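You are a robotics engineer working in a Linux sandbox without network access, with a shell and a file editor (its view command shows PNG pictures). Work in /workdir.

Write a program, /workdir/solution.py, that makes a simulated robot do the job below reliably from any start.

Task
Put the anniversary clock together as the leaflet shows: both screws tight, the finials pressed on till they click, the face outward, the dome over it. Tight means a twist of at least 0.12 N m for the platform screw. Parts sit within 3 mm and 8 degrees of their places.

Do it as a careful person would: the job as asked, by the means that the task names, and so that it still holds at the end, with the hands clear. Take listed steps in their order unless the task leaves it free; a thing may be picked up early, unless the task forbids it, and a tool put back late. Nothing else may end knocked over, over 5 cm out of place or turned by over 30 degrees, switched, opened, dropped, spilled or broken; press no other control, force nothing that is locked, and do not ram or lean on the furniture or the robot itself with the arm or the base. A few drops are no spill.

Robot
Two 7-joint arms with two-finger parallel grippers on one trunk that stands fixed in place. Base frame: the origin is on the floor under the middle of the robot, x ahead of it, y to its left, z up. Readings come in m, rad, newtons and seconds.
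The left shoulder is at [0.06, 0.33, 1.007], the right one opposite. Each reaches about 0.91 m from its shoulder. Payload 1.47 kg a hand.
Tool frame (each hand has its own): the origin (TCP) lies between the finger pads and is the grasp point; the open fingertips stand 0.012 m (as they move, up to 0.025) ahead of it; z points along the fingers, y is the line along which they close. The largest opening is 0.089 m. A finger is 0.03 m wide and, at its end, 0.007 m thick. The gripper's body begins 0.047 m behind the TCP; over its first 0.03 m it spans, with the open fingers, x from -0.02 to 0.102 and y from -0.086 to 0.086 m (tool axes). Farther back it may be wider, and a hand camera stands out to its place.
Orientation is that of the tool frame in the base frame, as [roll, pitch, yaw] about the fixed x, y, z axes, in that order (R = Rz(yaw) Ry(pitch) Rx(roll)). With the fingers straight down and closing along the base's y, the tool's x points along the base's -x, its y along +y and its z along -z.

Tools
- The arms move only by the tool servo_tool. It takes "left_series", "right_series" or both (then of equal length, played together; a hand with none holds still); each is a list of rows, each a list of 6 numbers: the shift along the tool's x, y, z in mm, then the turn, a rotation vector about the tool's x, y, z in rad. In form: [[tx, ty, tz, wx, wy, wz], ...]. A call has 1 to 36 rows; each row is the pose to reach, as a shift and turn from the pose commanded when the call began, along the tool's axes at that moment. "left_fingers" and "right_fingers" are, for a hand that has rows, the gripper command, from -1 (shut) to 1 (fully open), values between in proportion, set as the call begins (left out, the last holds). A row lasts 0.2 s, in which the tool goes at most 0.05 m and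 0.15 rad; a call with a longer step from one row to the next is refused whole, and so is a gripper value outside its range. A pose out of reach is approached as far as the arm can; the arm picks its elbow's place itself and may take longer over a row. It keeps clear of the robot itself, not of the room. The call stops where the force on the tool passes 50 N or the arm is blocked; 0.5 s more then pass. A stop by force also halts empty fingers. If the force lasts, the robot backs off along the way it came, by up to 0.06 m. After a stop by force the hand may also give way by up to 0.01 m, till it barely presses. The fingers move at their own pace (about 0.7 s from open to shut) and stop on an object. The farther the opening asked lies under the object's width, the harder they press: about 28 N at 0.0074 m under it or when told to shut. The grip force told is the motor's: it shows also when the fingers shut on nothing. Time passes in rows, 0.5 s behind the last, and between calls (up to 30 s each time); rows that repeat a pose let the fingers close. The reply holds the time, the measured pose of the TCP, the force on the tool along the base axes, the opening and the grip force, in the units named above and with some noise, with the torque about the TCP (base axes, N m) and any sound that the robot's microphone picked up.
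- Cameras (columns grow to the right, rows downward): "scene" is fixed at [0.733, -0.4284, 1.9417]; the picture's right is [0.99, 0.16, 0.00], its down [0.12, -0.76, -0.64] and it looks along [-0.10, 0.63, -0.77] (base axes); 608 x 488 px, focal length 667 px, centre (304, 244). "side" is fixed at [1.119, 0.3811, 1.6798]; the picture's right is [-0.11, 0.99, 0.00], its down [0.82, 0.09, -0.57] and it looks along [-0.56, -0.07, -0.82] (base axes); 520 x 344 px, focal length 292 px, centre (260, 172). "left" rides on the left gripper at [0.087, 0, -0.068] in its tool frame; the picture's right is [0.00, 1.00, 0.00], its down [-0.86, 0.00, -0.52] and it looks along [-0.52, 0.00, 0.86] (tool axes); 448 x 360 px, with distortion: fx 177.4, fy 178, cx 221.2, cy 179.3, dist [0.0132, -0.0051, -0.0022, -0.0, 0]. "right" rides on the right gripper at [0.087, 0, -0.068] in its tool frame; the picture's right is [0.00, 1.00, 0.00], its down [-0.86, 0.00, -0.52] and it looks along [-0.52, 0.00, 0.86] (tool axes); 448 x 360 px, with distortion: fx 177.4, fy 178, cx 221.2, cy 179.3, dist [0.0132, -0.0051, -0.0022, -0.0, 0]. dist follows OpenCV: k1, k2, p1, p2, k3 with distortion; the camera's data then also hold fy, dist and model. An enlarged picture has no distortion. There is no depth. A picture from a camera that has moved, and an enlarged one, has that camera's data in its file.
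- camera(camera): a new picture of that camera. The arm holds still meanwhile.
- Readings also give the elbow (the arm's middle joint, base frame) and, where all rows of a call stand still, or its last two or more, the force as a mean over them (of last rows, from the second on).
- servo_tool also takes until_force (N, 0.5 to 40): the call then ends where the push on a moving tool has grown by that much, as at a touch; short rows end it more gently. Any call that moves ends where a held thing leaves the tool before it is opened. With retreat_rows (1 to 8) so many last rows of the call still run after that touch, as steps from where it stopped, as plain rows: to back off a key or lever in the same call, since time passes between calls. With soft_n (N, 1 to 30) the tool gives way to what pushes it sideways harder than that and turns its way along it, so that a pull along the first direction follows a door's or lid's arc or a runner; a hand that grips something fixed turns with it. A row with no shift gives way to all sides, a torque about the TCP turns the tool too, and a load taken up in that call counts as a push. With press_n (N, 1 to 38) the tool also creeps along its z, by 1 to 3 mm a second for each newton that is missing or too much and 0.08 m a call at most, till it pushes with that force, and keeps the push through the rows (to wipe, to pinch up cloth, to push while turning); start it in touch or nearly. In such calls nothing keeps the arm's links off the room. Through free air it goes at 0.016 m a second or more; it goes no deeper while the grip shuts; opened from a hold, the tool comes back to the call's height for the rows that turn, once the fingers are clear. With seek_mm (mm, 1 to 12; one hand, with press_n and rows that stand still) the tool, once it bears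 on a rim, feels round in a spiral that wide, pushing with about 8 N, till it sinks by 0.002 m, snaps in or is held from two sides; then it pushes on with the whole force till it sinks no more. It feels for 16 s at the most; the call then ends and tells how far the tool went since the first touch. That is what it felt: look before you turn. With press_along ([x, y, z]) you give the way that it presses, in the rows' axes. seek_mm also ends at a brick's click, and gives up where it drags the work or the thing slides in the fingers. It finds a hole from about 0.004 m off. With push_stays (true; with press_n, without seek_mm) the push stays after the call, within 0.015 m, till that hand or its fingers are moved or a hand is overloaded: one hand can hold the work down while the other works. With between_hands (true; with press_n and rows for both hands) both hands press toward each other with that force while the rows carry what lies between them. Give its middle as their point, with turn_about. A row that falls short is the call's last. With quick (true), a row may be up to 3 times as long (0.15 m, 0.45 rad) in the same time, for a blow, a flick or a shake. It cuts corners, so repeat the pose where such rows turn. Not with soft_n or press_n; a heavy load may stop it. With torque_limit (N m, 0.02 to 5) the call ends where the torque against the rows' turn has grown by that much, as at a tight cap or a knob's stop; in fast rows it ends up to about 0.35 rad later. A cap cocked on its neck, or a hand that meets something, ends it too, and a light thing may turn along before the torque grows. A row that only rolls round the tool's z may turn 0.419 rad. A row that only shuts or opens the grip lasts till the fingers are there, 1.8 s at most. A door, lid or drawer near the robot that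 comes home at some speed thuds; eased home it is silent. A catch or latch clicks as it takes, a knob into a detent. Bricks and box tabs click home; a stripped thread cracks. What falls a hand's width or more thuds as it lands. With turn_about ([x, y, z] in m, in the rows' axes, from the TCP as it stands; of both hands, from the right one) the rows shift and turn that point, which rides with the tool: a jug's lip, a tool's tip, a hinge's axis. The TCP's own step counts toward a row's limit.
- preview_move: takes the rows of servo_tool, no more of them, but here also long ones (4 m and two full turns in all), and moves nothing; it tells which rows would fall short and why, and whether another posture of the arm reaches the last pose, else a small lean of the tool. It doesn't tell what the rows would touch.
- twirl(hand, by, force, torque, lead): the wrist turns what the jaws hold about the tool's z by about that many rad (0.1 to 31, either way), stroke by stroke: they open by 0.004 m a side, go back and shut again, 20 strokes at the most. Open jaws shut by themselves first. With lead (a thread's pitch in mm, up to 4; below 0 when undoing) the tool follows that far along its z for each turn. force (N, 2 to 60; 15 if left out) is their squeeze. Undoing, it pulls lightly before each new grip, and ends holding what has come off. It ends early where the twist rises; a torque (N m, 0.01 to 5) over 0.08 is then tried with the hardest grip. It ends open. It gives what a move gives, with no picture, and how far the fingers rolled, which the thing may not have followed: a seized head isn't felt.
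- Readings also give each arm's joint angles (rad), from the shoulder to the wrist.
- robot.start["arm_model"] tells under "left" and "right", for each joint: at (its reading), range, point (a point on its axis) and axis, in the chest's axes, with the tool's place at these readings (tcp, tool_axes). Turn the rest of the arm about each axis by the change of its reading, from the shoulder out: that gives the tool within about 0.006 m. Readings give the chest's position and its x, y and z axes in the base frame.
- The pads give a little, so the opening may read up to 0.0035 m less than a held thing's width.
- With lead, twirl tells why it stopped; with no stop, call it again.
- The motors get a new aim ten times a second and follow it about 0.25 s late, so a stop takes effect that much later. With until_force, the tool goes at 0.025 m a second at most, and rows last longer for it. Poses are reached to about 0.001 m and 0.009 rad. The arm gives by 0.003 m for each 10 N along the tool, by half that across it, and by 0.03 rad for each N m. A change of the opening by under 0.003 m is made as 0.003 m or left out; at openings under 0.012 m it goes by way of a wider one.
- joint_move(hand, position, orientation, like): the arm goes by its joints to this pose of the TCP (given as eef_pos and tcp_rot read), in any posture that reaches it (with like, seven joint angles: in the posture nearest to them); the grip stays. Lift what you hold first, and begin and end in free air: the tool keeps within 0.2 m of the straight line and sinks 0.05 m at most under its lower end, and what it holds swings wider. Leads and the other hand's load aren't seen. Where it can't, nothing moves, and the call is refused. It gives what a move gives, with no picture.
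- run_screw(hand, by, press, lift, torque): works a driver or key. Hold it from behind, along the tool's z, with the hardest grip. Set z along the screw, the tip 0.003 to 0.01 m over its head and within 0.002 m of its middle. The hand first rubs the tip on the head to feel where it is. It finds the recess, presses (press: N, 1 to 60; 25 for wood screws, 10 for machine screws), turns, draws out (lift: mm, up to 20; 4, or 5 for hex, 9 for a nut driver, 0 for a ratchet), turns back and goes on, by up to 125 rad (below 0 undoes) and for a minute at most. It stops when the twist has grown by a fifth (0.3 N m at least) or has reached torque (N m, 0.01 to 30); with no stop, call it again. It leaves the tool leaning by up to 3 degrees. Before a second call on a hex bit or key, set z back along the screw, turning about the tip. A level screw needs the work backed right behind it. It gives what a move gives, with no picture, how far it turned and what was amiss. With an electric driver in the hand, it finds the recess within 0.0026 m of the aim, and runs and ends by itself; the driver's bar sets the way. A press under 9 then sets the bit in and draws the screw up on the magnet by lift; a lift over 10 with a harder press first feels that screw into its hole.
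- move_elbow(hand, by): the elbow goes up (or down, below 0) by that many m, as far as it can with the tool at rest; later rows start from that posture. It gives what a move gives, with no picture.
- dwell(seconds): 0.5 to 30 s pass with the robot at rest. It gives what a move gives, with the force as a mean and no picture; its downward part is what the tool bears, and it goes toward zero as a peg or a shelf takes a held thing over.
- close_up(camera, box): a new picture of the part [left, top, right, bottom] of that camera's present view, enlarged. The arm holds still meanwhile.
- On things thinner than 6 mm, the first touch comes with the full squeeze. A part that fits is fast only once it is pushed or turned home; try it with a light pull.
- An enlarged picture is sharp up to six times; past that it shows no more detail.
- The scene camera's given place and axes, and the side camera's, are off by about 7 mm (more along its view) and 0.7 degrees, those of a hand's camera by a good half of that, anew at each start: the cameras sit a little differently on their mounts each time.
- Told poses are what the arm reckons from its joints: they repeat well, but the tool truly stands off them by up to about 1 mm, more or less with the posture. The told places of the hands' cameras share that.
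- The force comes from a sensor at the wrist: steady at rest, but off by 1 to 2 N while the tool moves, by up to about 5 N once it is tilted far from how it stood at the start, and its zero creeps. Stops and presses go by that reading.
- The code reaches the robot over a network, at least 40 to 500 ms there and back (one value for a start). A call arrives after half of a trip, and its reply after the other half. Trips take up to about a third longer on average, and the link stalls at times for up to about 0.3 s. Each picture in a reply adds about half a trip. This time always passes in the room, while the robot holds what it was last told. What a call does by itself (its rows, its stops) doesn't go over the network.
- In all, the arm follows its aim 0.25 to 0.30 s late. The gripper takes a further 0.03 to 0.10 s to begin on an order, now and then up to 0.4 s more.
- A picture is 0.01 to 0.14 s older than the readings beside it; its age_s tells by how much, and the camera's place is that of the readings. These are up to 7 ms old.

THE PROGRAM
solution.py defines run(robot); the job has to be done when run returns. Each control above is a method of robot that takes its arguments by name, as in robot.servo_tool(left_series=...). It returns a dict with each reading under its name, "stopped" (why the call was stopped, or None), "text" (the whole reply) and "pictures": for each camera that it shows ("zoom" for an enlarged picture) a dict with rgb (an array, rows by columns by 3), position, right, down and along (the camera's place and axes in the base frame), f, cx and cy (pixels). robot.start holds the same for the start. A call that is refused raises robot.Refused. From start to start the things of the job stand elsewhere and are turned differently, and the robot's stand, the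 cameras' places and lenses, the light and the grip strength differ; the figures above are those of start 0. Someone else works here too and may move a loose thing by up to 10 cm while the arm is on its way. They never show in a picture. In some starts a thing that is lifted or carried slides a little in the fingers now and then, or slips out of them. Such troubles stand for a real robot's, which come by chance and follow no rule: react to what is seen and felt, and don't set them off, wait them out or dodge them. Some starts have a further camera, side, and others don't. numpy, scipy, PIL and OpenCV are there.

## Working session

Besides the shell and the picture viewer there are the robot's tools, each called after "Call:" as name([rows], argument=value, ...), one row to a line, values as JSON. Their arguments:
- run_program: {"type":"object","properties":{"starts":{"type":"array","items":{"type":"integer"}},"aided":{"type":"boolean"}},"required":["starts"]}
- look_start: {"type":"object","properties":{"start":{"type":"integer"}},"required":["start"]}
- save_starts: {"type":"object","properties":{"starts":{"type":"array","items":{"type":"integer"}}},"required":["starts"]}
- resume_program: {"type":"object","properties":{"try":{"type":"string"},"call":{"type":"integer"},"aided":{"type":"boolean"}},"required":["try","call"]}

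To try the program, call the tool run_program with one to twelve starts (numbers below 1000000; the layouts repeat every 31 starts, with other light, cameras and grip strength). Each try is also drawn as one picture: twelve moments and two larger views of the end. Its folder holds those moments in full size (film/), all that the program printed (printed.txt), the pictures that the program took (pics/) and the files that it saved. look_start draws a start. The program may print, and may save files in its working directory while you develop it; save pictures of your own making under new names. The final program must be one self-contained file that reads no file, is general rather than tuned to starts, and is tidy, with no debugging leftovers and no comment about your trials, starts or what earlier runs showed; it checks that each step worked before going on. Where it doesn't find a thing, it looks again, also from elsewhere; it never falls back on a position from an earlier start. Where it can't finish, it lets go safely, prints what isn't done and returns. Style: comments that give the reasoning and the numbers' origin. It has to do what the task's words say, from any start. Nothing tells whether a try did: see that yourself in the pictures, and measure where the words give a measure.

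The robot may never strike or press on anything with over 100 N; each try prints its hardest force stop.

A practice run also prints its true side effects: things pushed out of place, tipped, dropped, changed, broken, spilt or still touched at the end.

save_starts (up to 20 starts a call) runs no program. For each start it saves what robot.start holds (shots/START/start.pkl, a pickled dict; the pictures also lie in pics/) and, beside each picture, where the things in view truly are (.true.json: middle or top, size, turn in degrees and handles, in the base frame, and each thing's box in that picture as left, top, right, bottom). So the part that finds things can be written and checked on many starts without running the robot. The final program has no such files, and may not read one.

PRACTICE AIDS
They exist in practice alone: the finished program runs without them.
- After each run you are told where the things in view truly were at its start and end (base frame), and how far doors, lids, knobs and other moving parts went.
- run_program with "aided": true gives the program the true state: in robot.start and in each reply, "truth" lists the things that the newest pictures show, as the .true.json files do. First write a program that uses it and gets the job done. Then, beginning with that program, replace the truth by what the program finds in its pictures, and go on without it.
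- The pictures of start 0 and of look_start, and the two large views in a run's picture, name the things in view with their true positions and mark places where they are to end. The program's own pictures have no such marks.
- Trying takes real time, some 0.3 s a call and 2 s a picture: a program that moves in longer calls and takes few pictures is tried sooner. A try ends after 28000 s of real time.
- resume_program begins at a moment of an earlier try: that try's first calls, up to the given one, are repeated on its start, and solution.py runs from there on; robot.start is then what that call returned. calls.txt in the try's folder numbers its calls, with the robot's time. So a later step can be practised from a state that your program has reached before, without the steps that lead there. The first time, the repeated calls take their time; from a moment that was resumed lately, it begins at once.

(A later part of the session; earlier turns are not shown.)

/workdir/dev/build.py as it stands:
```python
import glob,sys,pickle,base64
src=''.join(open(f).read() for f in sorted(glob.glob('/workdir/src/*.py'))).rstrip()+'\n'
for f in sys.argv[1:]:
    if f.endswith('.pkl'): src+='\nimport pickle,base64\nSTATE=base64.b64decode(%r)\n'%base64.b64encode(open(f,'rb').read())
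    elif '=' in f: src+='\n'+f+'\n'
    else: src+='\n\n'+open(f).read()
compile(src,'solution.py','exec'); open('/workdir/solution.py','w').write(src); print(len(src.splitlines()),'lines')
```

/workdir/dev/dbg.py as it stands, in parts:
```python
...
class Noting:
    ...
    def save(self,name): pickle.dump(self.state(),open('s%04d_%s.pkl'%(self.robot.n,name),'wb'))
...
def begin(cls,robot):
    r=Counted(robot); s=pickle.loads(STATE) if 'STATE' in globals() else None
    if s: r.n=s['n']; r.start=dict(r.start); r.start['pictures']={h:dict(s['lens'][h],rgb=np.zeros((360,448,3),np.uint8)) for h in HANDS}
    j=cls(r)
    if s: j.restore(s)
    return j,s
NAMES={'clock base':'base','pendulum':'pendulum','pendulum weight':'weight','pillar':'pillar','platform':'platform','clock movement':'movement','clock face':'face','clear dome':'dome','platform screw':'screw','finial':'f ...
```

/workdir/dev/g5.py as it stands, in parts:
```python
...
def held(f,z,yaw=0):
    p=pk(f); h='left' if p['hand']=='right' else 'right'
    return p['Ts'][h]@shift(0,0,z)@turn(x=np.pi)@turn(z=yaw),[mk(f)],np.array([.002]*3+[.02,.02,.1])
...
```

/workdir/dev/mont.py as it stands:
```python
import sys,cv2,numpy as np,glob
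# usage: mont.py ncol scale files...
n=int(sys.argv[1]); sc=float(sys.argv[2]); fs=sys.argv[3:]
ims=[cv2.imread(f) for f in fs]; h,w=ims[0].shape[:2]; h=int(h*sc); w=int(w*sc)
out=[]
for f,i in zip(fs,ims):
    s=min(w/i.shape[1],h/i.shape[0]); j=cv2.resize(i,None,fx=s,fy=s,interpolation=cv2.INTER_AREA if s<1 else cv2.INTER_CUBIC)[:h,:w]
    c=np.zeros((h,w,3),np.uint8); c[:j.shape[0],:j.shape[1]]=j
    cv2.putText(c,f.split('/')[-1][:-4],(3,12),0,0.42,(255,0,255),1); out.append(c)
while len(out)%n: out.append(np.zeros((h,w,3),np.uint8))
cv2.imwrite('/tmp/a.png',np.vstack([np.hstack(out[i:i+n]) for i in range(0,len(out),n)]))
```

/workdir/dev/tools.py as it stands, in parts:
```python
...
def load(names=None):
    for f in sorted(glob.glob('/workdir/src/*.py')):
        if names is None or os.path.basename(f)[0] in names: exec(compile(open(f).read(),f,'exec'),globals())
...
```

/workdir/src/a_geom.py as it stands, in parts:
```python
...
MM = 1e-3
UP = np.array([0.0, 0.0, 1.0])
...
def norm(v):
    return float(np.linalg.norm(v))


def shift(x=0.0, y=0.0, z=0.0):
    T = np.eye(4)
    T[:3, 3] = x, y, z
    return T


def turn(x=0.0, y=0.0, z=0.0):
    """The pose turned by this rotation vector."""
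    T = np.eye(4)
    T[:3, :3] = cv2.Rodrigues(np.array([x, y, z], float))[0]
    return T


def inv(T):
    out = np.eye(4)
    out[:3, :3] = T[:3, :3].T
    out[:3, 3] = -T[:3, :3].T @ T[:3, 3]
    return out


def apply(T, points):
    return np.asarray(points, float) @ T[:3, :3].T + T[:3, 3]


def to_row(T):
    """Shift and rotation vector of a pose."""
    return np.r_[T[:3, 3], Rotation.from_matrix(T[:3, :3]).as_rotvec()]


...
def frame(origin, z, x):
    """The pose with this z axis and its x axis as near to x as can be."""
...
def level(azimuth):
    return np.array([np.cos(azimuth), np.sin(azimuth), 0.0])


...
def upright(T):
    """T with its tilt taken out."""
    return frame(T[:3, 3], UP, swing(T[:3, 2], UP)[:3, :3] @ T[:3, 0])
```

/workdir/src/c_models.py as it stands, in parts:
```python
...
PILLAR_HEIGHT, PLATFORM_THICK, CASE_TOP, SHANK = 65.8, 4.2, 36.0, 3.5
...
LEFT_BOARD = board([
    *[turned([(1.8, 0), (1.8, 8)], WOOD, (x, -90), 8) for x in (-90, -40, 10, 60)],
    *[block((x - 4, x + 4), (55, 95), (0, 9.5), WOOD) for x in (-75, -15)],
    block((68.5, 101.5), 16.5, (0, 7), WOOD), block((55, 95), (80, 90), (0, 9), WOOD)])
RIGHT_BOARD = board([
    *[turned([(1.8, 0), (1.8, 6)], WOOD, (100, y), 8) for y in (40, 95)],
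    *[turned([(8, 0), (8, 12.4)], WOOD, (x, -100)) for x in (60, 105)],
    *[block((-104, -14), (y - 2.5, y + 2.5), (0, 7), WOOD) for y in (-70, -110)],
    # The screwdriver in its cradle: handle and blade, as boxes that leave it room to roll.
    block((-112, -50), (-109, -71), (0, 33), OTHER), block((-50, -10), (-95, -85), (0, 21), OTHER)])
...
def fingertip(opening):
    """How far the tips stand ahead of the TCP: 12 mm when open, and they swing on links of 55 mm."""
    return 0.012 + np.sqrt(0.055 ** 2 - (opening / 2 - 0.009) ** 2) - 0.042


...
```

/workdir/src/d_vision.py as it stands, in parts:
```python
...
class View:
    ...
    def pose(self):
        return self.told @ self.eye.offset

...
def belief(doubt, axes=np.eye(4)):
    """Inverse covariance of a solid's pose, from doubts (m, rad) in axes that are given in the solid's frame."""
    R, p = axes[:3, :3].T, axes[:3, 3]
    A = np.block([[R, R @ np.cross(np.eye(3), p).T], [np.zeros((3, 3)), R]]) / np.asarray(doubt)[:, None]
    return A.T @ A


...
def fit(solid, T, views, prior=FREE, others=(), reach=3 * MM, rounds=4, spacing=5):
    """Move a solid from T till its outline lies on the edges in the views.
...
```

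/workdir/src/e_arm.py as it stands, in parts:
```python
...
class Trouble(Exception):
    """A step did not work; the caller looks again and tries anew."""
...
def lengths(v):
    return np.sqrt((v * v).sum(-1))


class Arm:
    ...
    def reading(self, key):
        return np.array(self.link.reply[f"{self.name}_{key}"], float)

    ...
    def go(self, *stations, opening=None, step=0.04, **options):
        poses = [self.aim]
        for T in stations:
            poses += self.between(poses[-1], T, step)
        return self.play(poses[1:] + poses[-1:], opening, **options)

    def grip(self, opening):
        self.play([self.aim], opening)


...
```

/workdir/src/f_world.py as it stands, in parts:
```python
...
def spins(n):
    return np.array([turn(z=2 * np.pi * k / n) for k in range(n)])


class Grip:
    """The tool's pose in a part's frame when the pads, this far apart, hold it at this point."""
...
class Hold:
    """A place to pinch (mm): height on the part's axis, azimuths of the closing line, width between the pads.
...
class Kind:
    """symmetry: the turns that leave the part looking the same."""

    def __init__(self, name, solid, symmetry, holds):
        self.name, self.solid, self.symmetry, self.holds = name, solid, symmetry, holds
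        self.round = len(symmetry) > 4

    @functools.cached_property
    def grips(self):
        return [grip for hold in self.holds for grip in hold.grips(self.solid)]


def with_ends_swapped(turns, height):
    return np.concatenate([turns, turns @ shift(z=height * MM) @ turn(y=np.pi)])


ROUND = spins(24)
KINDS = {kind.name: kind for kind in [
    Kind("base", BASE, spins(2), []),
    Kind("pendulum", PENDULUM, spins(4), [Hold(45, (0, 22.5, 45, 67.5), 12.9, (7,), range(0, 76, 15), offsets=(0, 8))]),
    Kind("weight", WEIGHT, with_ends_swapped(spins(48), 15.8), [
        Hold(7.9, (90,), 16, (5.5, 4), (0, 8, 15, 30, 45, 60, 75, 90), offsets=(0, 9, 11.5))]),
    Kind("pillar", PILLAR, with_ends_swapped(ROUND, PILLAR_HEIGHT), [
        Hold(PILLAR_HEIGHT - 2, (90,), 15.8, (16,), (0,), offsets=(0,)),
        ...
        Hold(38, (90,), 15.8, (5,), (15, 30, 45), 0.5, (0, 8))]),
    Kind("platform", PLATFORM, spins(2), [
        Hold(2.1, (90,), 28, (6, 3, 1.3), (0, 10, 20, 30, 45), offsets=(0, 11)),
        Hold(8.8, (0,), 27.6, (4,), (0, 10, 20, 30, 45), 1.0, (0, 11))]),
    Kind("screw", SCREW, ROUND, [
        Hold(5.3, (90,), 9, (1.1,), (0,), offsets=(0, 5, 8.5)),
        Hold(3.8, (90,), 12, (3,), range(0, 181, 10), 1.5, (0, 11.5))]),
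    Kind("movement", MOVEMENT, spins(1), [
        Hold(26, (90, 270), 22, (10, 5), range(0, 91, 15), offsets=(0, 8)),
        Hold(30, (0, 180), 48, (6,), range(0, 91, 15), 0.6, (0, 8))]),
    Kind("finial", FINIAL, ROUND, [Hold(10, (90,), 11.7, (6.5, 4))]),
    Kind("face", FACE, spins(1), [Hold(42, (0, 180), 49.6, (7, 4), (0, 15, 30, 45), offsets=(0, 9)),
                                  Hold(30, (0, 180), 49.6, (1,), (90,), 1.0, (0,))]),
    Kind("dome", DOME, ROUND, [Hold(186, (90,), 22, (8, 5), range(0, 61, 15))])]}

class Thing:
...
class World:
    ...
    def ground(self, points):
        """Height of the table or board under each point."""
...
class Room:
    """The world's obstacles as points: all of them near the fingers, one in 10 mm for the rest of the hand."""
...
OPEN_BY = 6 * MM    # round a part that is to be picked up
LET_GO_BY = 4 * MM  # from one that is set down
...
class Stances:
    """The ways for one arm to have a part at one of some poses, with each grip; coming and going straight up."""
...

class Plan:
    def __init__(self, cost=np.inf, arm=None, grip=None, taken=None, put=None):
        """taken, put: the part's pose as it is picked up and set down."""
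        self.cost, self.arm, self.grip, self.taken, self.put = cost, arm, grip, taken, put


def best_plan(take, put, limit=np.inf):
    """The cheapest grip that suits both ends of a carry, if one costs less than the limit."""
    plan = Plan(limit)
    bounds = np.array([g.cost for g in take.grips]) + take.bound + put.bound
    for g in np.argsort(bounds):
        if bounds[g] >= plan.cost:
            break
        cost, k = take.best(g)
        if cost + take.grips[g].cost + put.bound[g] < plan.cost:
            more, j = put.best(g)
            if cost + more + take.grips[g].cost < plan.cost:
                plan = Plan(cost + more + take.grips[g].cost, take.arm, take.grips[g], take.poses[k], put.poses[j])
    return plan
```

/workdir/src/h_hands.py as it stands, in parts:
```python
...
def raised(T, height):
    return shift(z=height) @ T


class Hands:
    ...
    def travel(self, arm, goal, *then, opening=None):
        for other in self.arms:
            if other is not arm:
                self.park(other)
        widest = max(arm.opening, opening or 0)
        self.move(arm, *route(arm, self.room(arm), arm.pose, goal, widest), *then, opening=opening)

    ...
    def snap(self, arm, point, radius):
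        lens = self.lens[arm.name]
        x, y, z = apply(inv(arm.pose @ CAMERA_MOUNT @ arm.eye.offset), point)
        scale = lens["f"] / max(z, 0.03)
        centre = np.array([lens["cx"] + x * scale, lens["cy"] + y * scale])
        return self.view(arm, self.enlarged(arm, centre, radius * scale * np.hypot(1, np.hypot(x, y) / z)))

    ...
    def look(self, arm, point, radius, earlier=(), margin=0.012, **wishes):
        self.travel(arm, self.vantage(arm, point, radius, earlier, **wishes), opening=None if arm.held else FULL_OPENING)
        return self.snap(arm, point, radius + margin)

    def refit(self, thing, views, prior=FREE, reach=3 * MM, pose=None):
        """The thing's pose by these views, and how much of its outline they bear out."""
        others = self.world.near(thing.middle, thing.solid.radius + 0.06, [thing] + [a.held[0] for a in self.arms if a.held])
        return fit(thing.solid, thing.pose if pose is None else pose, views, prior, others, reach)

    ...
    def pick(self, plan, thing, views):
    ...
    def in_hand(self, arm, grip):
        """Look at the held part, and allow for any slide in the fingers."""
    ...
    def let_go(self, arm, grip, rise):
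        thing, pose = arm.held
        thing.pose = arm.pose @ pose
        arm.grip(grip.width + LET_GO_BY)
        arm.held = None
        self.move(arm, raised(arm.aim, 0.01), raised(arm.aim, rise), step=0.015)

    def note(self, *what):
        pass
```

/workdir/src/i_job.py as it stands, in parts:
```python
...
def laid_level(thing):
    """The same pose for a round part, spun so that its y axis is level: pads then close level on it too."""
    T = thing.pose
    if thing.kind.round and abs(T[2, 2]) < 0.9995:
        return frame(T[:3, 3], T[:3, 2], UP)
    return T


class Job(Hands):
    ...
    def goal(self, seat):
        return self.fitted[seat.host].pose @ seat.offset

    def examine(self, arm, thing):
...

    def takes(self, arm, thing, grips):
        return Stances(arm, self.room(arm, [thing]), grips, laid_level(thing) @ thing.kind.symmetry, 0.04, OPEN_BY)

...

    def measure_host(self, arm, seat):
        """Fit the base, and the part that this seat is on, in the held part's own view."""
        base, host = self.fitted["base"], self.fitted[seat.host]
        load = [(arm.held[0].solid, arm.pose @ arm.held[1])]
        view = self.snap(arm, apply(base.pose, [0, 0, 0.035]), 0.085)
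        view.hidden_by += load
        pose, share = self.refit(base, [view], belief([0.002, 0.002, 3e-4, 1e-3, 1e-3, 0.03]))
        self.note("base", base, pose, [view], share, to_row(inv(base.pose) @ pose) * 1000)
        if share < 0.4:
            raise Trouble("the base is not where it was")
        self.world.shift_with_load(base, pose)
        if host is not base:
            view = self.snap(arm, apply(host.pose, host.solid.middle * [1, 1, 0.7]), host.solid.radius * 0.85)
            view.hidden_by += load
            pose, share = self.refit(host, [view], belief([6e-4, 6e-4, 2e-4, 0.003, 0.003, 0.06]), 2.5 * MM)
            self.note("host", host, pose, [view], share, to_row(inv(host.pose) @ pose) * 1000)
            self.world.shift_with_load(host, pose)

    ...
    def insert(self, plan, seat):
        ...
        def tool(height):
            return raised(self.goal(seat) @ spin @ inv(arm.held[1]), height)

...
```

View /tmp/a.png

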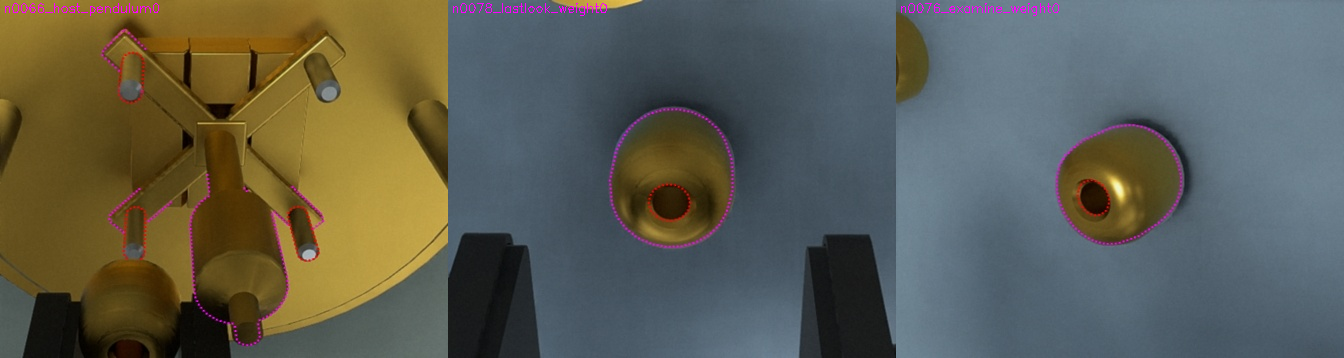

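```bash
cd /workdir && ls runs/019_start1/*.pkl; cat > dev/e1.py <<'E'
class Dev(Noting,Job): pass
def run(robot):
    j,s=begin(Dev,robot); arm=j.arms[0]
    th=[p for p in j.world.parts if p.kind.name=='weight'][2]
    for off,lean,depth in [(11.5,8,5.5),(11.5,0,5.5),(9,0,5.5),(0,0,5.5)]*3:
        try:
            views=j.examine(arm,th); th.pose=upright(th.pose)
            g=Grip(shift(z=.0079)@turn(y=np.pi+np.radians(lean))@shift(-off*MM,0,depth*MM-fingertip(.016)),np.array([0,0,.0079]),.016,0)
            T=frame(th.pose[:3,3],UP,[-1,0,0]); G=T@g.pose
            j.travel(arm,raised(G,.03),opening=.022); arm.go(raised(G,.01),G,step=.005)
            arm.grip(.008); o=[arm.opening,float(arm.reading('finger_force'))]
            arm.held=th,inv(g.pose); out=[]
            for P in (raised(G,.04),shift(0,-.1,.1)@G@turn(z=.5),raised(G,.04)):
                why=arm.go(P); v=j.snap(arm,apply(arm.pose@arm.held[1],th.solid.middle),.016)
                seen,sh=fit(th.solid,v.tool@arm.held[1],[v],belief([1e-3,2e-4,2e-3,.008,.03,.008]))
                d=to_row(inv(v.tool@arm.held[1])@seen)*1000; out.append('w%.1f d(%.1f %.1f) sh%.1f'%(arm.opening*1000,d[0],d[2],sh))
                if why: out.append('LOST'); cv2.imwrite('lost%d.png'%j.robot.n,v.rgb[:,:,::-1]); break
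            print('TRY',off,lean,depth,np.round(o,4),out)
            if not why: arm.go(raised(G,.005),raised(G,.0005),step=.005)
            arm.grip(.022); arm.held=None; arm.go(raised(arm.aim,.04))
        except Trouble as e: print(e); break
Dev.note=lambda *a:None
E
python dev/build.py dev/dbg.py dev/e1.py runs/019_start1/s00*_seat3.pkl
```

```text
runs/019_start1/s0052_seat2.pkl
runs/019_start1/s0072_seat3.pkl
1365 lines
```

Call:
resume_program(try="runs/019_start1", call=72)

```text
start 1: the program ran to its end; ended at 389 s after 192 calls; force stops 0; side effects: none; picture: runs/020_start1/film.png
truly, at the start (base frame, m): clock base middle [0.605, 0.03, 0.788], turned 75.0 degrees; pendulum middle [0.699, 0.225, 0.771], turned -103.0 degrees; pendulum weight middle [0.554, 0.402, 0.756], turned 38.0 degrees; pendulum weight middle [0.556, 0.458, 0.756], turned -72.0 degrees; pendulum weight middle [0.644, 0.371, 0.756], turned -66.0 degrees; pendulum weight middle [0.685, 0.451, 0.756], turned -96.0 degrees; pillar middle [0.66, 0.48, 0.781], turned -90.0 degrees; pillar middle [0.66, 0.42, 0.781], turned -90.0 degrees; platform middle [0.751, 0.485, 0.762], turned -68.0 degrees; clock movement middle [0.659, -0.34, 0.769], turned 31.0 degrees; clock face middle [0.765, 0.315, 0.776], turned -90.0 degrees; clear dome middle [0.721, -0.163, 0.845], turned -113.0 degrees; platform screw middle [0.58, -0.229, 0.752], turned 109.0 degrees; platform screw middle [0.539, -0.291, 0.744], turned 162.0 degrees; finial middle [0.8, -0.317, 0.754], turned -61.0 degrees; finial middle [0.868, -0.168, 0.746], turned 114.0 degrees
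truly, at the end (base frame, m): clock base middle [0.605, 0.031, 0.788], turned 75.0 degrees; pendulum middle [0.606, 0.03, 0.797], turned -104.0 degrees; pendulum weight middle [0.711, 0.231, 0.748], turned 161.0 degrees; pendulum weight middle [0.594, 0.049, 0.784], turned -103.0 degrees; pendulum weight middle [0.645, 0.362, 0.756], turned -72.0 degrees; pendulum weight middle [0.685, 0.451, 0.756], turned -96.0 degrees; pillar middle [0.66, 0.48, 0.781], turned -90.0 degrees; pillar middle [0.66, 0.42, 0.781], turned -90.0 degrees; platform middle [0.751, 0.486, 0.762], turned -68.0 degrees; clock movement middle [0.659, -0.34, 0.769], turned 31.0 degrees; clock face middle [0.765, 0.315, 0.776], turned -90.0 degrees; clear dome middle [0.721, -0.163, 0.845], turned -113.0 degrees; platform screw middle [0.58, -0.229, 0.752], turned 109.0 degrees; platform screw middle [0.539, -0.291, 0.744], turned 162.0 degrees; finial middle [0.8, -0.317, 0.754], turned -61.0 degrees; finial middle [0.868, -0.168, 0.746], turned 114.0 degrees
TRY 11.5 8 5.5 [ 0.02 19.4 ] ['w16.1 d(-0.8 0.2) sh1.0', 'w16.1 d(-0.6 -0.3) sh0.9', 'w16.1 d(-0.8 0.2) sh0.9']
TRY 11.5 0 5.5 [ 0.02 20.4 ] ['w16.1 d(-0.7 1.3) sh0.8', 'w16.1 d(-0.7 1.3) sh0.8', 'w16.1 d(-0.6 1.1) sh0.8']
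TRY 9 0 5.5 [ 0.02 21.5 ] ['w15.7 d(-0.9 0.1) sh0.7', 'w15.7 d(-1.0 0.2) sh0.8', 'w15.7 d(-0.9 0.1) sh0.7']
TRY 0 0 5.5 [ 0.02 20.7 ] ['w15.7 d(-0.6 0.8) sh0.7', 'w15.7 d(-0.5 0.7) sh0.7', 'w15.7 d(-0.7 0.8) sh0.6']
TRY 11.5 8 5.5 [ 0.02 19.4 ] ['w15.7 d(-0.6 0.0) sh1.0', 'w15.7 d(-0.4 -0.4) sh0.9', 'w15.7 d(-0.6 0.1) sh1.0']
TRY 11.5 0 5.5 [ 0.02 21.9 ] ['w15.7 d(-0.7 1.1) sh0.7', 'w15.7 d(-0.7 1.1) sh0.8', 'w15.7 d(-0.7 1.0) sh0.8']
TRY 9 0 5.5 [ 0.02 21.2 ] ['w15.7 d(-0.9 1.0) sh0.7', 'w15.7 d(-0.7 0.8) sh0.8', 'w15.7 d(-0.9 1.0) sh0.7']
TRY 0 0 5.5 [ 0.02 17.8 ] ['w15.7 d(-0.8 0.3) sh0.6', 'w15.7 d(-0.8 0.3) sh0.7', 'w15.7 d(-0.8 0.3) sh0.6']
TRY 11.5 8 5.5 [ 0.02 20.2 ] ['w15.7 d(-0.4 0.6) sh0.9', 'w15.7 d(-0.2 0.1) sh0.9', 'w15.7 d(-0.5 0.7) sh1.0']
TRY 11.5 0 5.5 [ 0.02 22.2 ] ['w15.7 d(-0.8 1.2) sh0.7', 'w15.7 d(-0.7 1.0) sh0.9', 'w15.7 d(-0.7 1.1) sh0.8']
TRY 9 0 5.5 [ 0.02 21.1 ] ['w15.7 d(-0.8 1.2) sh0.7', 'w15.7 d(-0.8 1.1) sh0.7', 'w15.7 d(-0.9 1.3) sh0.7']
TRY 0 0 5.5 [ 0.02 22.1 ] ['w15.7 d(-0.7 1.2) sh0.6', 'w15.7 d(-0.6 1.1) sh0.7', 'w15.7 d(-0.7 1.2) sh0.7']
   #262 servo_tool heard None stopped stopped in row 7 (left hand): the held thing left the tool; the commanded pose is now the measured one
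```

```bash
cd /workdir
ls runs | head -30; ls runs/00[1-8]*/ | grep -i -E "leaf|card|man" | head
```

```text
002_start0
003_start0
004_start1
005_start1
006_start1
007_start1
008_start1
009_start1
010_start12
010_start8
011_start1
012_start1
013_start1
014_start1
015_start1
016_start1
017_start1
018_start1
019_start1
020_start1
leaf.png
leaf1.png
leaf2.png
leaf3.png
leaf4.png
```

```bash
cd /workdir && python dev/mont.py 2 1.0 $(ls runs/*/leaf[1-4].png | head -4)
```

```text
(no output)
```

View /tmp/a.png

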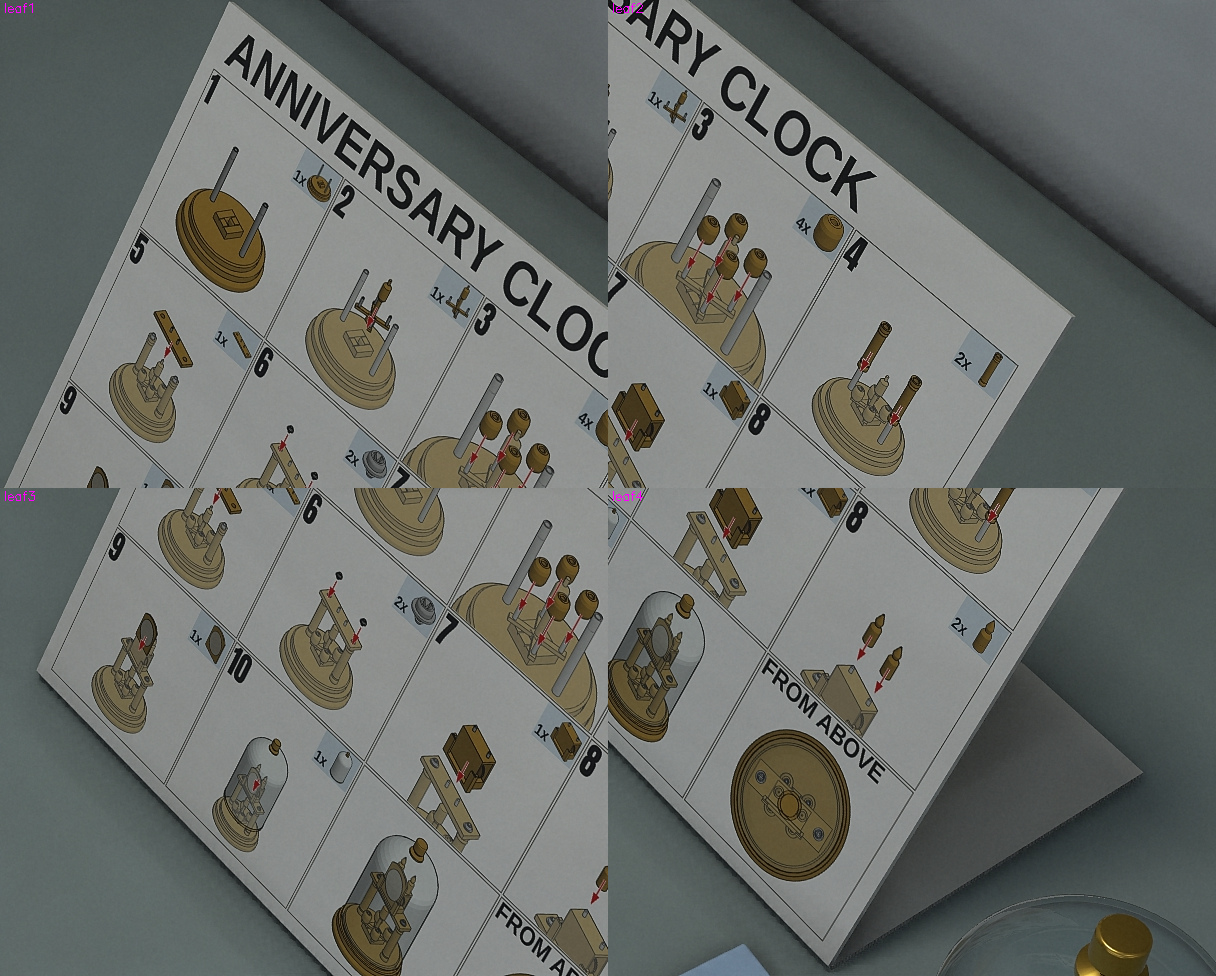

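```bash
cd /workdir && python - <<'E'
import json,glob
for s in range(20):
    T={}
    for f in glob.glob(f'shots/{s}/pics/*.true.json'):
        for t in json.load(open(f))['things']: T[(t['name'],tuple(t['centre']))]=t
    g=lambda n:[t for (k,c),t in T.items() if k==n]
    print(s,'base',[(t['centre'][:2],t['yaw']) for t in g('clock base')],'scr',[(t['centre'][:2],t['tilt']) for t in g('platform screw')],'fin',[t['centre'][:2] for t in g('finial')])
E
```

```text
0 base [([0.452, 0.395], -159.0)] scr [([0.802, 0.119], 180)] fin [[0.759, 0.169], [0.714, 0.206]]
1 base [([0.605, 0.03], 75.0)] scr [([0.58, -0.229], 0), ([0.539, -0.291], 0)] fin [[0.8, -0.317], [0.868, -0.168]]
2 base [([0.605, 0.125], -167.0)] scr [([0.689, -0.109], 0), ([0.579, -0.091], 180)] fin [[0.664, -0.326], [0.596, -0.222]]
3 base [([0.602, 0.036], 95.0)] scr [([0.576, -0.088], 0), ([0.58, -0.312], 46)] fin [[0.757, -0.297], [0.644, -0.245]]
4 base [([0.669, 0.175], 78.0)] scr [([0.671, -0.247], 0)] fin [[0.596, -0.128], [0.653, -0.209]]
5 base [([0.642, 0.078], -54.0)] scr [([0.542, -0.329], 0), ([0.632, -0.152], 0)] fin [[0.584, -0.34], [0.748, -0.285]]
6 base [([0.684, 0.076], 23.0)] scr [([0.572, -0.366], 0)] fin [[0.681, -0.268], [0.827, -0.185]]
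7 base [([0.654, 0.115], -79.0)] scr [([0.757, -0.149], 0), ([0.587, -0.105], 45)] fin [[0.696, -0.297], [0.591, -0.33]]
8 base [([0.643, 0.107], 91.0)] scr [([0.718, -0.371], 180), ([0.565, -0.368], 0)] fin [[0.599, -0.245], [0.739, -0.274]]
9 base [([0.647, 0.076], -40.0)] scr [([0.593, -0.372], 180), ([0.745, -0.365], 0)] fin [[0.857, -0.23], [0.605, -0.293]]
10 base [([0.597, 0.064], -109.0)] scr [([0.668, -0.074], 20), ([0.678, -0.346], 0)] fin [[0.775, -0.273], [0.689, -0.297]]
11 base [([0.606, 0.07], 94.0)] scr [([0.545, -0.268], 180)] fin [[0.605, -0.287], [0.76, -0.284]]
12 base [([0.656, 0.072], 108.0)] scr [([0.568, -0.073], 0), ([0.667, -0.076], 0)] fin [[0.671, -0.24], [0.74, -0.3]]
13 base [([0.414, 0.444], -156.0)] scr [] fin [[0.872, 0.309], [0.692, 0.195]]
14 base [([0.642, 0.1], -12.0)] scr [([0.542, -0.167], 0), ([0.537, -0.211], 0)] fin [[0.744, -0.323], [0.687, -0.306]]
15 base [([0.628, 0.097], 85.0)] scr [([0.536, -0.293], 46)] fin [[0.685, -0.268], [0.711, -0.138]]
16 base [([0.671, 0.071], -78.0)] scr [([0.572, -0.362], 0)] fin [[0.847, -0.218], [0.641, -0.253]]
17 base [([0.649, 0.085], -135.0)] scr [([0.544, -0.099], 180), ([0.578, -0.365], 46)] fin [[0.684, -0.323], [0.763, -0.289]]
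18 base [([0.425, 0.481], -109.0)] scr [([0.647, 0.125], 0), ([0.591, 0.388], 0)] fin [[0.66, 0.206], [0.649, 0.245]]
19 base [([0.672, 0.095], -2.0)] scr [([0.594, -0.353], 0), ([0.565, -0.378], 180)] fin [[0.756, -0.288], [0.628, -0.238]]
```

```bash
cd /workdir && python - <<'E'
p='src/f_world.py'; s=open(p).read()
s=s.replace('''    """symmetry: the turns that leave the part looking the same."""

    def __init__(self, name, solid, symmetry, holds):
        self.name, self.solid, self.symmetry, self.holds = name, solid, symmetry, holds
        self.round = len(symmetry) > 4
''','''    """symmetry: the turns that leave the part looking the same.

    rests: the ways it can lie on a flat top, the handiest first: each as the tilt of its axis and
    the azimuth, in its own frame, of the side that is then uppermost (degrees).
    """

    def __init__(self, name, solid, symmetry, rests, holds):
        self.name, self.solid, self.symmetry, self.holds = name, solid, symmetry, holds
        self.round, self.rests = len(symmetry) > 4, [self.resting(*rest) for rest in rests]

    def resting(self, tilt, side=0):
        """The pose in which it lies like that at height zero, with its middle over the origin."""
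        T = turn(y=-np.radians(tilt)) @ turn(z=-np.radians(side))
        return shift(*-apply(T, self.solid.middle)[:2], -apply(T, self.solid.points)[:, 2].min()) @ T

    def nearest_rest(self, pose):
        """Number of the rest that a pose is most like, and the angle between them."""
        ups = (pose @ self.symmetry)[:, 2, :3]
        angles = [np.arccos(min((ups @ rest[2, :3]).max(), 1)) for rest in self.rests]
        return int(np.argmin(angles)), min(angles)
''')
s=s.replace('BASE, spins(2), [])','BASE, spins(2), [(0,)], [])')
s=s.replace('PENDULUM, spins(4), [Hold','PENDULUM, spins(4), [(0,), (23,), (109,)], [\n        Hold')
s=s.replace('spins(48), 15.8), [','spins(48), 15.8), [(0,), (90,)], [')
s=s.replace('(ROUND, PILLAR_HEIGHT), [','(ROUND, PILLAR_HEIGHT), [(0,), (90,)], [')
s=s.replace('PLATFORM, spins(2), [','PLATFORM, spins(2), [(0,), (90, 90), (146, 90)], [')
s=s.replace('SCREW, ROUND, [','SCREW, ROUND, [(0,), (46,), (180,)], [')
s=s.replace('MOVEMENT, spins(1), [','MOVEMENT, spins(1), [(0,), (90, 270), (90, 0), (90, 180), (101, 90)], [')
s=s.replace('FINIAL, ROUND, [','FINIAL, ROUND, [(0,), (90,)], [')
s=s.replace('''FACE, spins(1), [Hold(42, (0, 180), 49.6, (7, 4), (0, 15, 30, 45), offsets=(0, 9)),
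                                  Hold(30, (0, 180), 49.6, (1,), (90,), 1.0, (0,))]),''','''FACE, spins(1), [(90, 270), (90, 90)], [
        Hold(42, (0, 180), 49.6, (7, 4), (0, 15, 30, 45), offsets=(0, 9)),
        Hold(40, (0, 180), 49.6, (1,), (45, 60, 75, 90), 1.0, (0, 11.5))]),''')
s=s.replace('DOME, ROUND, [','DOME, ROUND, [(0,)], [')
i=s.index('class Plan:')
s=s[:i]+'''class Plan:
    def __init__(self, cost=np.inf, arm=None, grip=None, poses=(None,)):
        self.cost, self.arm, self.grip = cost, arm, grip
        self.taken, self.put = poses[0], poses[-1]    # the part's pose as it is picked up and set down
        self.staged = False


def best_plan(*ends, limit=np.inf):
    """The cheapest grip that suits these ends of a carry, if one costs less than the limit."""
    plan, grips = Plan(), ends[0].grips
    bounds = np.array([g.cost for g in grips]) + sum(end.bound for end in ends)
    for g in np.argsort(bounds):
        cost, poses = bounds[g], []
        for end in ends:
            if cost < min(plan.cost, limit):
                more, k = end.best(g)
                cost += more - end.bound[g]
                poses.append(None if k is None else end.poses[k])
        if cost < min(plan.cost, limit):
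            plan = Plan(cost, ends[0].arm, grips[g], poses)
    return plan


def cheapest(plans):
    return min(plans, key=lambda plan: plan.cost, default=Plan())


'''
open(p,'w').write(s)

p='src/i_job.py'; s=open(p).read()
i=s.index('    def takes(self'); k=s.index('    def measure_host')
s=s[:i]+'''    # ------------------------------------------------------------ planning

    def takes(self, arm, thing, grips):
        return Stances(arm, self.room(arm, [thing]), grips, laid_level(thing) @ thing.kind.symmetry, 0.04, OPEN_BY)

    def puts(self, arm, thing, seat):
        grips = [g for g in seat.kind.grips if seat.kind.name != "screw" or g.axial and g.width < 0.01]
        turns = spins(2) if seat.kind.name == "movement" else seat.kind.symmetry
        return Stances(arm, self.room(arm, [thing]), grips, self.goal(seat) @ turns, seat.entry + 0.025, LET_GO_BY)

    def spots(self, thing, arms):
        """Free, flat places between the boards' outer corners, where these arms work at ease; and their costs."""
        world, radius = self.world, thing.solid.radius
        corners = np.vstack([apply(b.pose, b.solid.pieces[0].points)[:, :2] for b in world.boards])
        x, y = (np.arange(low, high, 0.01) for low, high in zip(corners.min(0), corners.max(0)))
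        places = np.array(list(itertools.product(x, y, [0])))
        rim = ConvexHull(corners).equations
        places = places[(places[:, :2] @ rim[:, :2].T + rim[:, 2]).max(1) < -radius]
        places[:, 2] = world.ground(places)
        points = Room(world, [thing]).fine
        room = cKDTree(points[:, :2]).query(places[:, :2])[0] - radius
        tall = cKDTree(points[points[:, 2] > world.table + 0.05, :2]).query(places[:, :2])[0]
        cost = 10 * np.maximum(0.04 - room, 0) + 8 * np.maximum(0.11 - tall, 0) + np.where(room < 0.006, np.inf, 0)
        for arm in arms:
            cost += 12 * np.maximum(lengths((places - arm.shoulder)[:, :2]) - 0.65, 0)
        cost += 0.5 * lengths(places - thing.middle)
        chosen = []
        for i in np.argsort(cost):
            if len(chosen) < 6 and np.isfinite(cost[i]) and all(norm(places[i] - places[k]) > 0.035 for k in chosen):
                chosen.append(i)
        return places[chosen], cost[chosen]

    def staging_plan(self, arm, thing, fitter):
        """Set the part down in a handier rest, or at least at a handier place."""
        kind = thing.kind
        now, off = kind.nearest_rest(thing.pose)
        rests = [(rest, 2.5 * k) for k, rest in enumerate(kind.rests[:now + 1])]
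        if kind.name == "screw" and now == 2:
            # Too far over to be righted in one go; let go at 65 degrees, it falls onto shank and flange.
            rests.append((kind.resting(65), 3.0))
        places, costs = self.spots(thing, {arm, fitter})
        options = [(shift(*place) @ yaw @ rest, cost + more + 4 * (rest is kind.rests[now] and off < 0.05
                                                                     and norm(place - thing.middle) < 0.07))
                   for place, cost in zip(places, costs) for rest, more in rests for yaw in ROUND]
        if not options:
            return Plan()
        poses, costs = map(np.array, zip(*options))
        plan = best_plan(self.takes(arm, thing, kind.grips),
                         Stances(arm, self.room(arm, [thing]), kind.grips, poses, 0.03, LET_GO_BY, costs))
        plan.staged = True
        return plan

    def plan(self, arms, thing, seat):
        """Straight to its seat if that is nearly as easy as the seat allows; else by way of a second grip."""
        puts = {arm: self.puts(arm, thing, seat) for arm in self.arms}
        ideal = cheapest(best_plan(put) for put in puts.values())
        if ideal.arm is None:
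            raise Trouble(f"no hand can get to the {seat.kind.name}'s place")
        plan = cheapest(best_plan(self.takes(arm, thing, puts[arm].grips), puts[arm]) for arm in arms)
        if plan.cost > ideal.cost + 1.5:
            detour = cheapest(self.staging_plan(arm, thing, ideal.arm) for arm in arms)
            if detour.cost + ideal.cost + 1.0 < plan.cost:
                plan = detour
        self.note("plan", seat.kind.name, ideal.arm.name, ideal.cost, plan.arm and plan.arm.name, plan.cost, plan.staged,
                  plan.grip and to_row(inv(plan.grip.pose)) * 1000)
        if plan.arm is None:
            raise Trouble(f"no hand can take the {seat.kind.name} as it lies")
        return plan

    def bring(self, thing, seat):
        """One carry: to the seat, or to a place for a better grip."""
        arm = self.plan(self.arms, thing, seat).arm
        views = self.examine(arm, thing)
        plan = self.plan([arm], thing, seat)
        self.pick(plan, thing, views)
        if plan.staged:
            self.set_down(plan)
        else:
            self.insert(plan, seat)

    # ------------------------------------------------------------ fitting

'''+s[k:]
open(p,'w').write(s)

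p='src/h_hands.py'; s=open(p).read()
s=s.replace('''    def note(self''','''    def set_down(self, plan):
        arm, solid = plan.arm, plan.arm.held[0].solid

        def tool(height):
            return raised(plan.put @ inv(arm.held[1]), height)

        self.travel(arm, tool(0.03), tool(0.008))
        self.in_hand(arm, plan.grip)
        why = arm.go(tool(-0.002), step=1.5 * MM, until_force=3)
        self.note("set down", bool(why), (arm.pose[:3, 3] - tool(0)[:3, 3]) * 1000)
        self.let_go(arm, plan.grip, 0.04)

    def note(self''')
open(p,'w').write(s)
E
cat > dev/p1.py <<'E'
class Dev(Noting,Job):
    def truths(j):
        tr=[]
        for c in ('scene','side','left','right'):
            try: t=j.robot.camera(camera=c)['truth']
            except j.robot.Refused: continue
            t=t['things'] if isinstance(t,dict) else t
            tr+=[x for x in t if not any(x['name']==y['name'] and norm(np.array(x['centre'])-y['centre'])<.003 for y in tr)]
        return tr
    def relocate(j,th):
        ps=[p for p in j.world.parts if p.kind is th.kind and p is not th]
        new=[t for t in j.truths() if NAMES.get(t['name'])==th.kind.name and all(norm((p.middle-t['centre'])[:2])>.006 for p in ps)]
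        print('relocate',th.kind.name,[(t['centre'],t['tilt']) for t in new]); t=min(new,key=lambda t:norm(th.middle-t['centre'])); c=np.array(t['centre'])
        th.pose=shift(*(c-th.middle))@th.pose
        arm=min(j.arms,key=lambda a:norm(a.shoulder-c)); views=[]
        for _ in range(2): views.append(j.look(arm,c,th.solid.radius,views))
        best=0,None
        for a in (np.arange(12)*np.pi/6 if t['tilt'] else [0]):
            for b in ([0] if th.kind.round else np.radians(t['yaw']+np.array([0,90,180,270]))):
                T=shift(*c)@turn(*(level(a)*np.radians(t['tilt'])))@turn(z=b)@shift(*-th.solid.middle)
                T,sh=j.refit(th,views,pose=T)
                if sh>best[0]: best=sh,T
        th.pose=best[1]; j.note('relocated',th,th.pose,views,best[0])
def from_truth(j):
    W=j.world=World(.74); R=turn(z=-np.pi/2)
    W.boards=[Thing(LEFT_BOARD,shift(.6792,.3896,.748)@R),Thing(RIGHT_BOARD,shift(.6798,-.2198,.748)@R)]
def run(robot):
    j,s=begin(Dev,robot)
    for k in SEATS:
        seat=j.seats[k]
        th=next((p for p in j.world.parts if p.kind is seat.kind and not p.host),None)
        for n in range(6):
            if seat.thing: break
            j.save('seat%d'%k)
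            try: j.bring(th,seat)
            except Trouble as e:
                print('TROUBLE',e)
                if 'left the tool' not in str(e) and 'where it was' not in str(e): raise
                for a in j.arms:
                    if a.held: a.held=None; a.go(raised(a.aim,.05),opening=a.opening+.02)
                j.relocate(th)
    j.save('end')
E
python dev/build.py dev/dbg.py dev/p1.py runs/013_start1/s00*_seat1.pkl "SEATS=[5,6,7]"
```

```text
1491 lines
```

Call:
resume_program(try="runs/013_start1", call=23, aided=true)

```text
start 1: the program crashed; ended at 155 s after 65 calls; force stops 0; side effects: ck platform is still touched; picture: runs/021_start1/film.png
truly, at the start (base frame, m): clock base middle [0.605, 0.03, 0.788], turned 75.0 degrees; pendulum middle [0.699, 0.225, 0.771], turned -103.0 degrees; pendulum weight middle [0.554, 0.402, 0.756], turned 38.0 degrees; pendulum weight middle [0.556, 0.458, 0.756], turned -72.0 degrees; pendulum weight middle [0.644, 0.371, 0.756], turned -66.0 degrees; pendulum weight middle [0.685, 0.451, 0.756], turned -96.0 degrees; pillar middle [0.66, 0.48, 0.781], turned -90.0 degrees; pillar middle [0.66, 0.42, 0.781], turned -90.0 degrees; platform middle [0.751, 0.485, 0.762], turned -68.0 degrees; clock movement middle [0.659, -0.34, 0.769], turned 31.0 degrees; clock face middle [0.765, 0.315, 0.776], turned -90.0 degrees; clear dome middle [0.721, -0.163, 0.845], turned -113.0 degrees; platform screw middle [0.58, -0.229, 0.752], turned 109.0 degrees; platform screw middle [0.539, -0.291, 0.744], turned 162.0 degrees; finial middle [0.8, -0.317, 0.754], turned -61.0 degrees; finial middle [0.868, -0.168, 0.746], turned 114.0 degrees
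truly, at the end (base frame, m): clock base middle [0.605, 0.03, 0.788], turned 75.0 degrees; pendulum middle [0.605, 0.03, 0.797], turned -105.0 degrees; pendulum weight middle [0.554, 0.402, 0.756], turned 38.0 degrees; pendulum weight middle [0.556, 0.458, 0.756], turned -72.0 degrees; pendulum weight middle [0.644, 0.371, 0.756], turned -66.0 degrees; pendulum weight middle [0.685, 0.451, 0.756], turned -96.0 degrees; pillar middle [0.616, 0.07, 0.798], turned -122.0 degrees; pillar middle [0.594, -0.01, 0.798], turned -118.0 degrees; platform middle [0.753, 0.494, 0.8], turned -70.0 degrees; clock movement middle [0.659, -0.34, 0.769], turned 31.0 degrees; clock face middle [0.765, 0.315, 0.776], turned -90.0 degrees; clear dome middle [0.721, -0.163, 0.845], turned -113.0 degrees; platform screw middle [0.58, -0.229, 0.752], turned 109.0 degrees; platform screw middle [0.539, -0.291, 0.744], turned 162.0 degrees; finial middle [0.8, -0.317, 0.754], turned -61.0 degrees; finial middle [0.868, -0.168, 0.746], turned 114.0 degrees
]
#53 t=99 base base [604.6  29.8 787.8] tilt 0.0 0.8641 [-0.07  0.45  0.31  0.23  0.27 -5.27]
#54 t=100 line up [-0.28 -0.67 -0.2 ]
#55 t=102 line up [ 0.42 -0.57 -0.4 ]
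#56 t=104 line up [ 0.12 -0.27  0.4 ]
#57 t=109 lowered False [-0.06  0.19 -1.7 ] [0.  0.5 0.4]
#59 t=112 plan platform right 0.0584 left 2.1815 False [ -12.53   -0.     29.46 2130.16 2130.16  186.36]
#63 t=121 examine platform [749.9 484.8 761.3] tilt 10.8 0.7212
#63 t=121 plan platform right 0.0584 left 2.2154 False [ -12.53   -0.     29.46 2130.16 2130.16  186.36]
#65 t=123 last look platform [750.1 484.7 761.1] tilt 10.4 0.6895 0.7266
#68 t=128 grip platform 0.0276 0.028 [ 0.87 -0.37 -1.32  4.6   1.98 -3.77]
   #69 servo_tool heard None stopped stopped in row 5 (left hand): the held thing left the tool; the commanded pose is now the measured one
TROUBLE the left arm stopped: stopped in row 5 (left hand): the held thing left the tool; the commanded pose is now the measured one
relocate platform [([0.752, 0.495, 0.76], 10)]
#78 t=137 relocated platform [750.4 493.3 760. ] tilt 10.3 0.7982
#78 t=137 plan platform right 0.0584 left 1.4817 False [  -0.36    0.     25.54    0.   2967.06    0.  ]
#82 t=144 examine platform [750.4 493.3 759.7] tilt 9.8 0.762
#82 t=144 plan platform right 0.0584 left 1.4914 False [  -0.36    0.     25.54    0.   2967.06    0.  ]
#84 t=148 last look platform [751.6 493.8 760.5] tilt 10.4 0.6228 0.7898
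#87 t=153 grip platform 0.028 0.028 [-0.41 -0.34 -0.52  0.77 -1.72 -1.29]
TROUBLE no free way for the hand
Traceback (most recent call last):
  File "solution.py", line 1479, in run
    try: j.bring(th,seat)
         ~~~~~~~^^^^^^^^^
  File "solution.py", line 1324, in bring
    self.insert(plan, seat)
    ~~~~~~~~~~~^^^^^^^^^^^^
  File "solution.py", line 1362, in insert
    self.travel(arm, tool(seat.entry + 0.025), tool(seat.entry + 0.012))
    ~~~~~~~~~~~^^^^^^^^^^^^^^^^^^^^^^^^^^^^^^^^^^^^^^^^^^^^^^^^^^^^^^^^^
  File "solution.py", line 1063, in travel
    self.move(arm, *route(arm, self.room(arm), arm.pose, goal, widest), *then, opening=opening)
                    ~~~~~^^^^^^^^^^^^^^^^^^^^^^^^^^^^^^^^^^^^^^^^^^^^^
  File "solution.py", line 950, in route
    raise Trouble("no free way for the hand")
<run_path>.Trouble: no free way for the hand
```

```bash
cd /workdir && R=runs/021_start1; head -22 $R/printed.txt | cut -c1-200; ls $R/*.pkl; python dev/mont.py 4 0.8 $R/n00[3-5]*_inhand*.jpg $R/n0063_examine*.jpg $R/n0065*.jpg $R/n0084*.jpg $R/film/0[78]*
```

```text
#23 t=45 plan pillar left 0.0775 left 0.0865 False [    0.       0.      72.79    -0.   -3141.59    -0.  ]
#27 t=54 examine pillar [659.2 419.9 780.6] tilt 0.4 0.6606
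#27 t=54 plan pillar left 0.0775 left 0.1039 False [    0.       0.      72.79    -0.   -3141.59    -0.  ]
#29 t=58 last look pillar [659.2 419.7 780.2] tilt 0.2 0.628 0.6667
#32 t=62 grip pillar 0.0158 0.015 [ 0.43 -0.02  0.1   1.64  1.62 -0.1 ]
#35 t=68 in hand pillar [593.  -11.4 879.5] tilt 0.3 0.6015 [-0.06 -0.01  0.11  3.87  5.25  0.1 ]
#36 t=68 base base [605.   29.8 787.5] tilt 0.0 0.8819 [ 0.1  -0.62 -0.14 -0.03 -0.02  6.54]
#37 t=70 line up [-0.04 -0.09 -0.99]
#38 t=76 lowered True [-0.15  0.26 -1.18] [ 0.   0.8 -0.1]
#40 t=78 plan pillar left 0.1109 left 0.1123 False [    0.       0.      72.79    -0.   -3141.59    -0.  ]
#44 t=86 examine pillar [658.9 480.2 780.3] tilt 0.2 0.682
#44 t=86 plan pillar left 0.1109 left 0.1209 False [    0.       0.      72.79    -0.   -3141.59    -0.  ]
#46 t=89 last look pillar [659.  480.  780.5] tilt 0.2 0.6306 0.661
#49 t=93 grip pillar 0.0158 0.0143 [-0.15  0.15 -0.16 -5.31 -1.55  0.11]
#52 t=99 in hand pillar [615.3  70.6 878.8] tilt 0.4 0.6949 [-0.11 -0.04  0.56  7.4  -4.71  0.1 ]
#53 t=99 base base [604.6  29.8 787.8] tilt 0.0 0.8641 [-0.07  0.45  0.31  0.23  0.27 -5.27]
#54 t=100 line up [-0.28 -0.67 -0.2 ]
#55 t=102 line up [ 0.42 -0.57 -0.4 ]
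#56 t=104 line up [ 0.12 -0.27  0.4 ]
#57 t=109 lowered False [-0.06  0.19 -1.7 ] [0.  0.5 0.4]
#59 t=112 plan platform right 0.0584 left 2.1815 False [ -12.53   -0.     29.46 2130.16 2130.16  186.36]
#63 t=121 examine platform [749.9 484.8 761.3] tilt 10.8 0.7212
runs/021_start1/s0023_seat5.pkl
runs/021_start1/s0040_seat6.pkl
runs/021_start1/s0059_seat7.pkl
runs/021_start1/s0078_seat7.pkl
```

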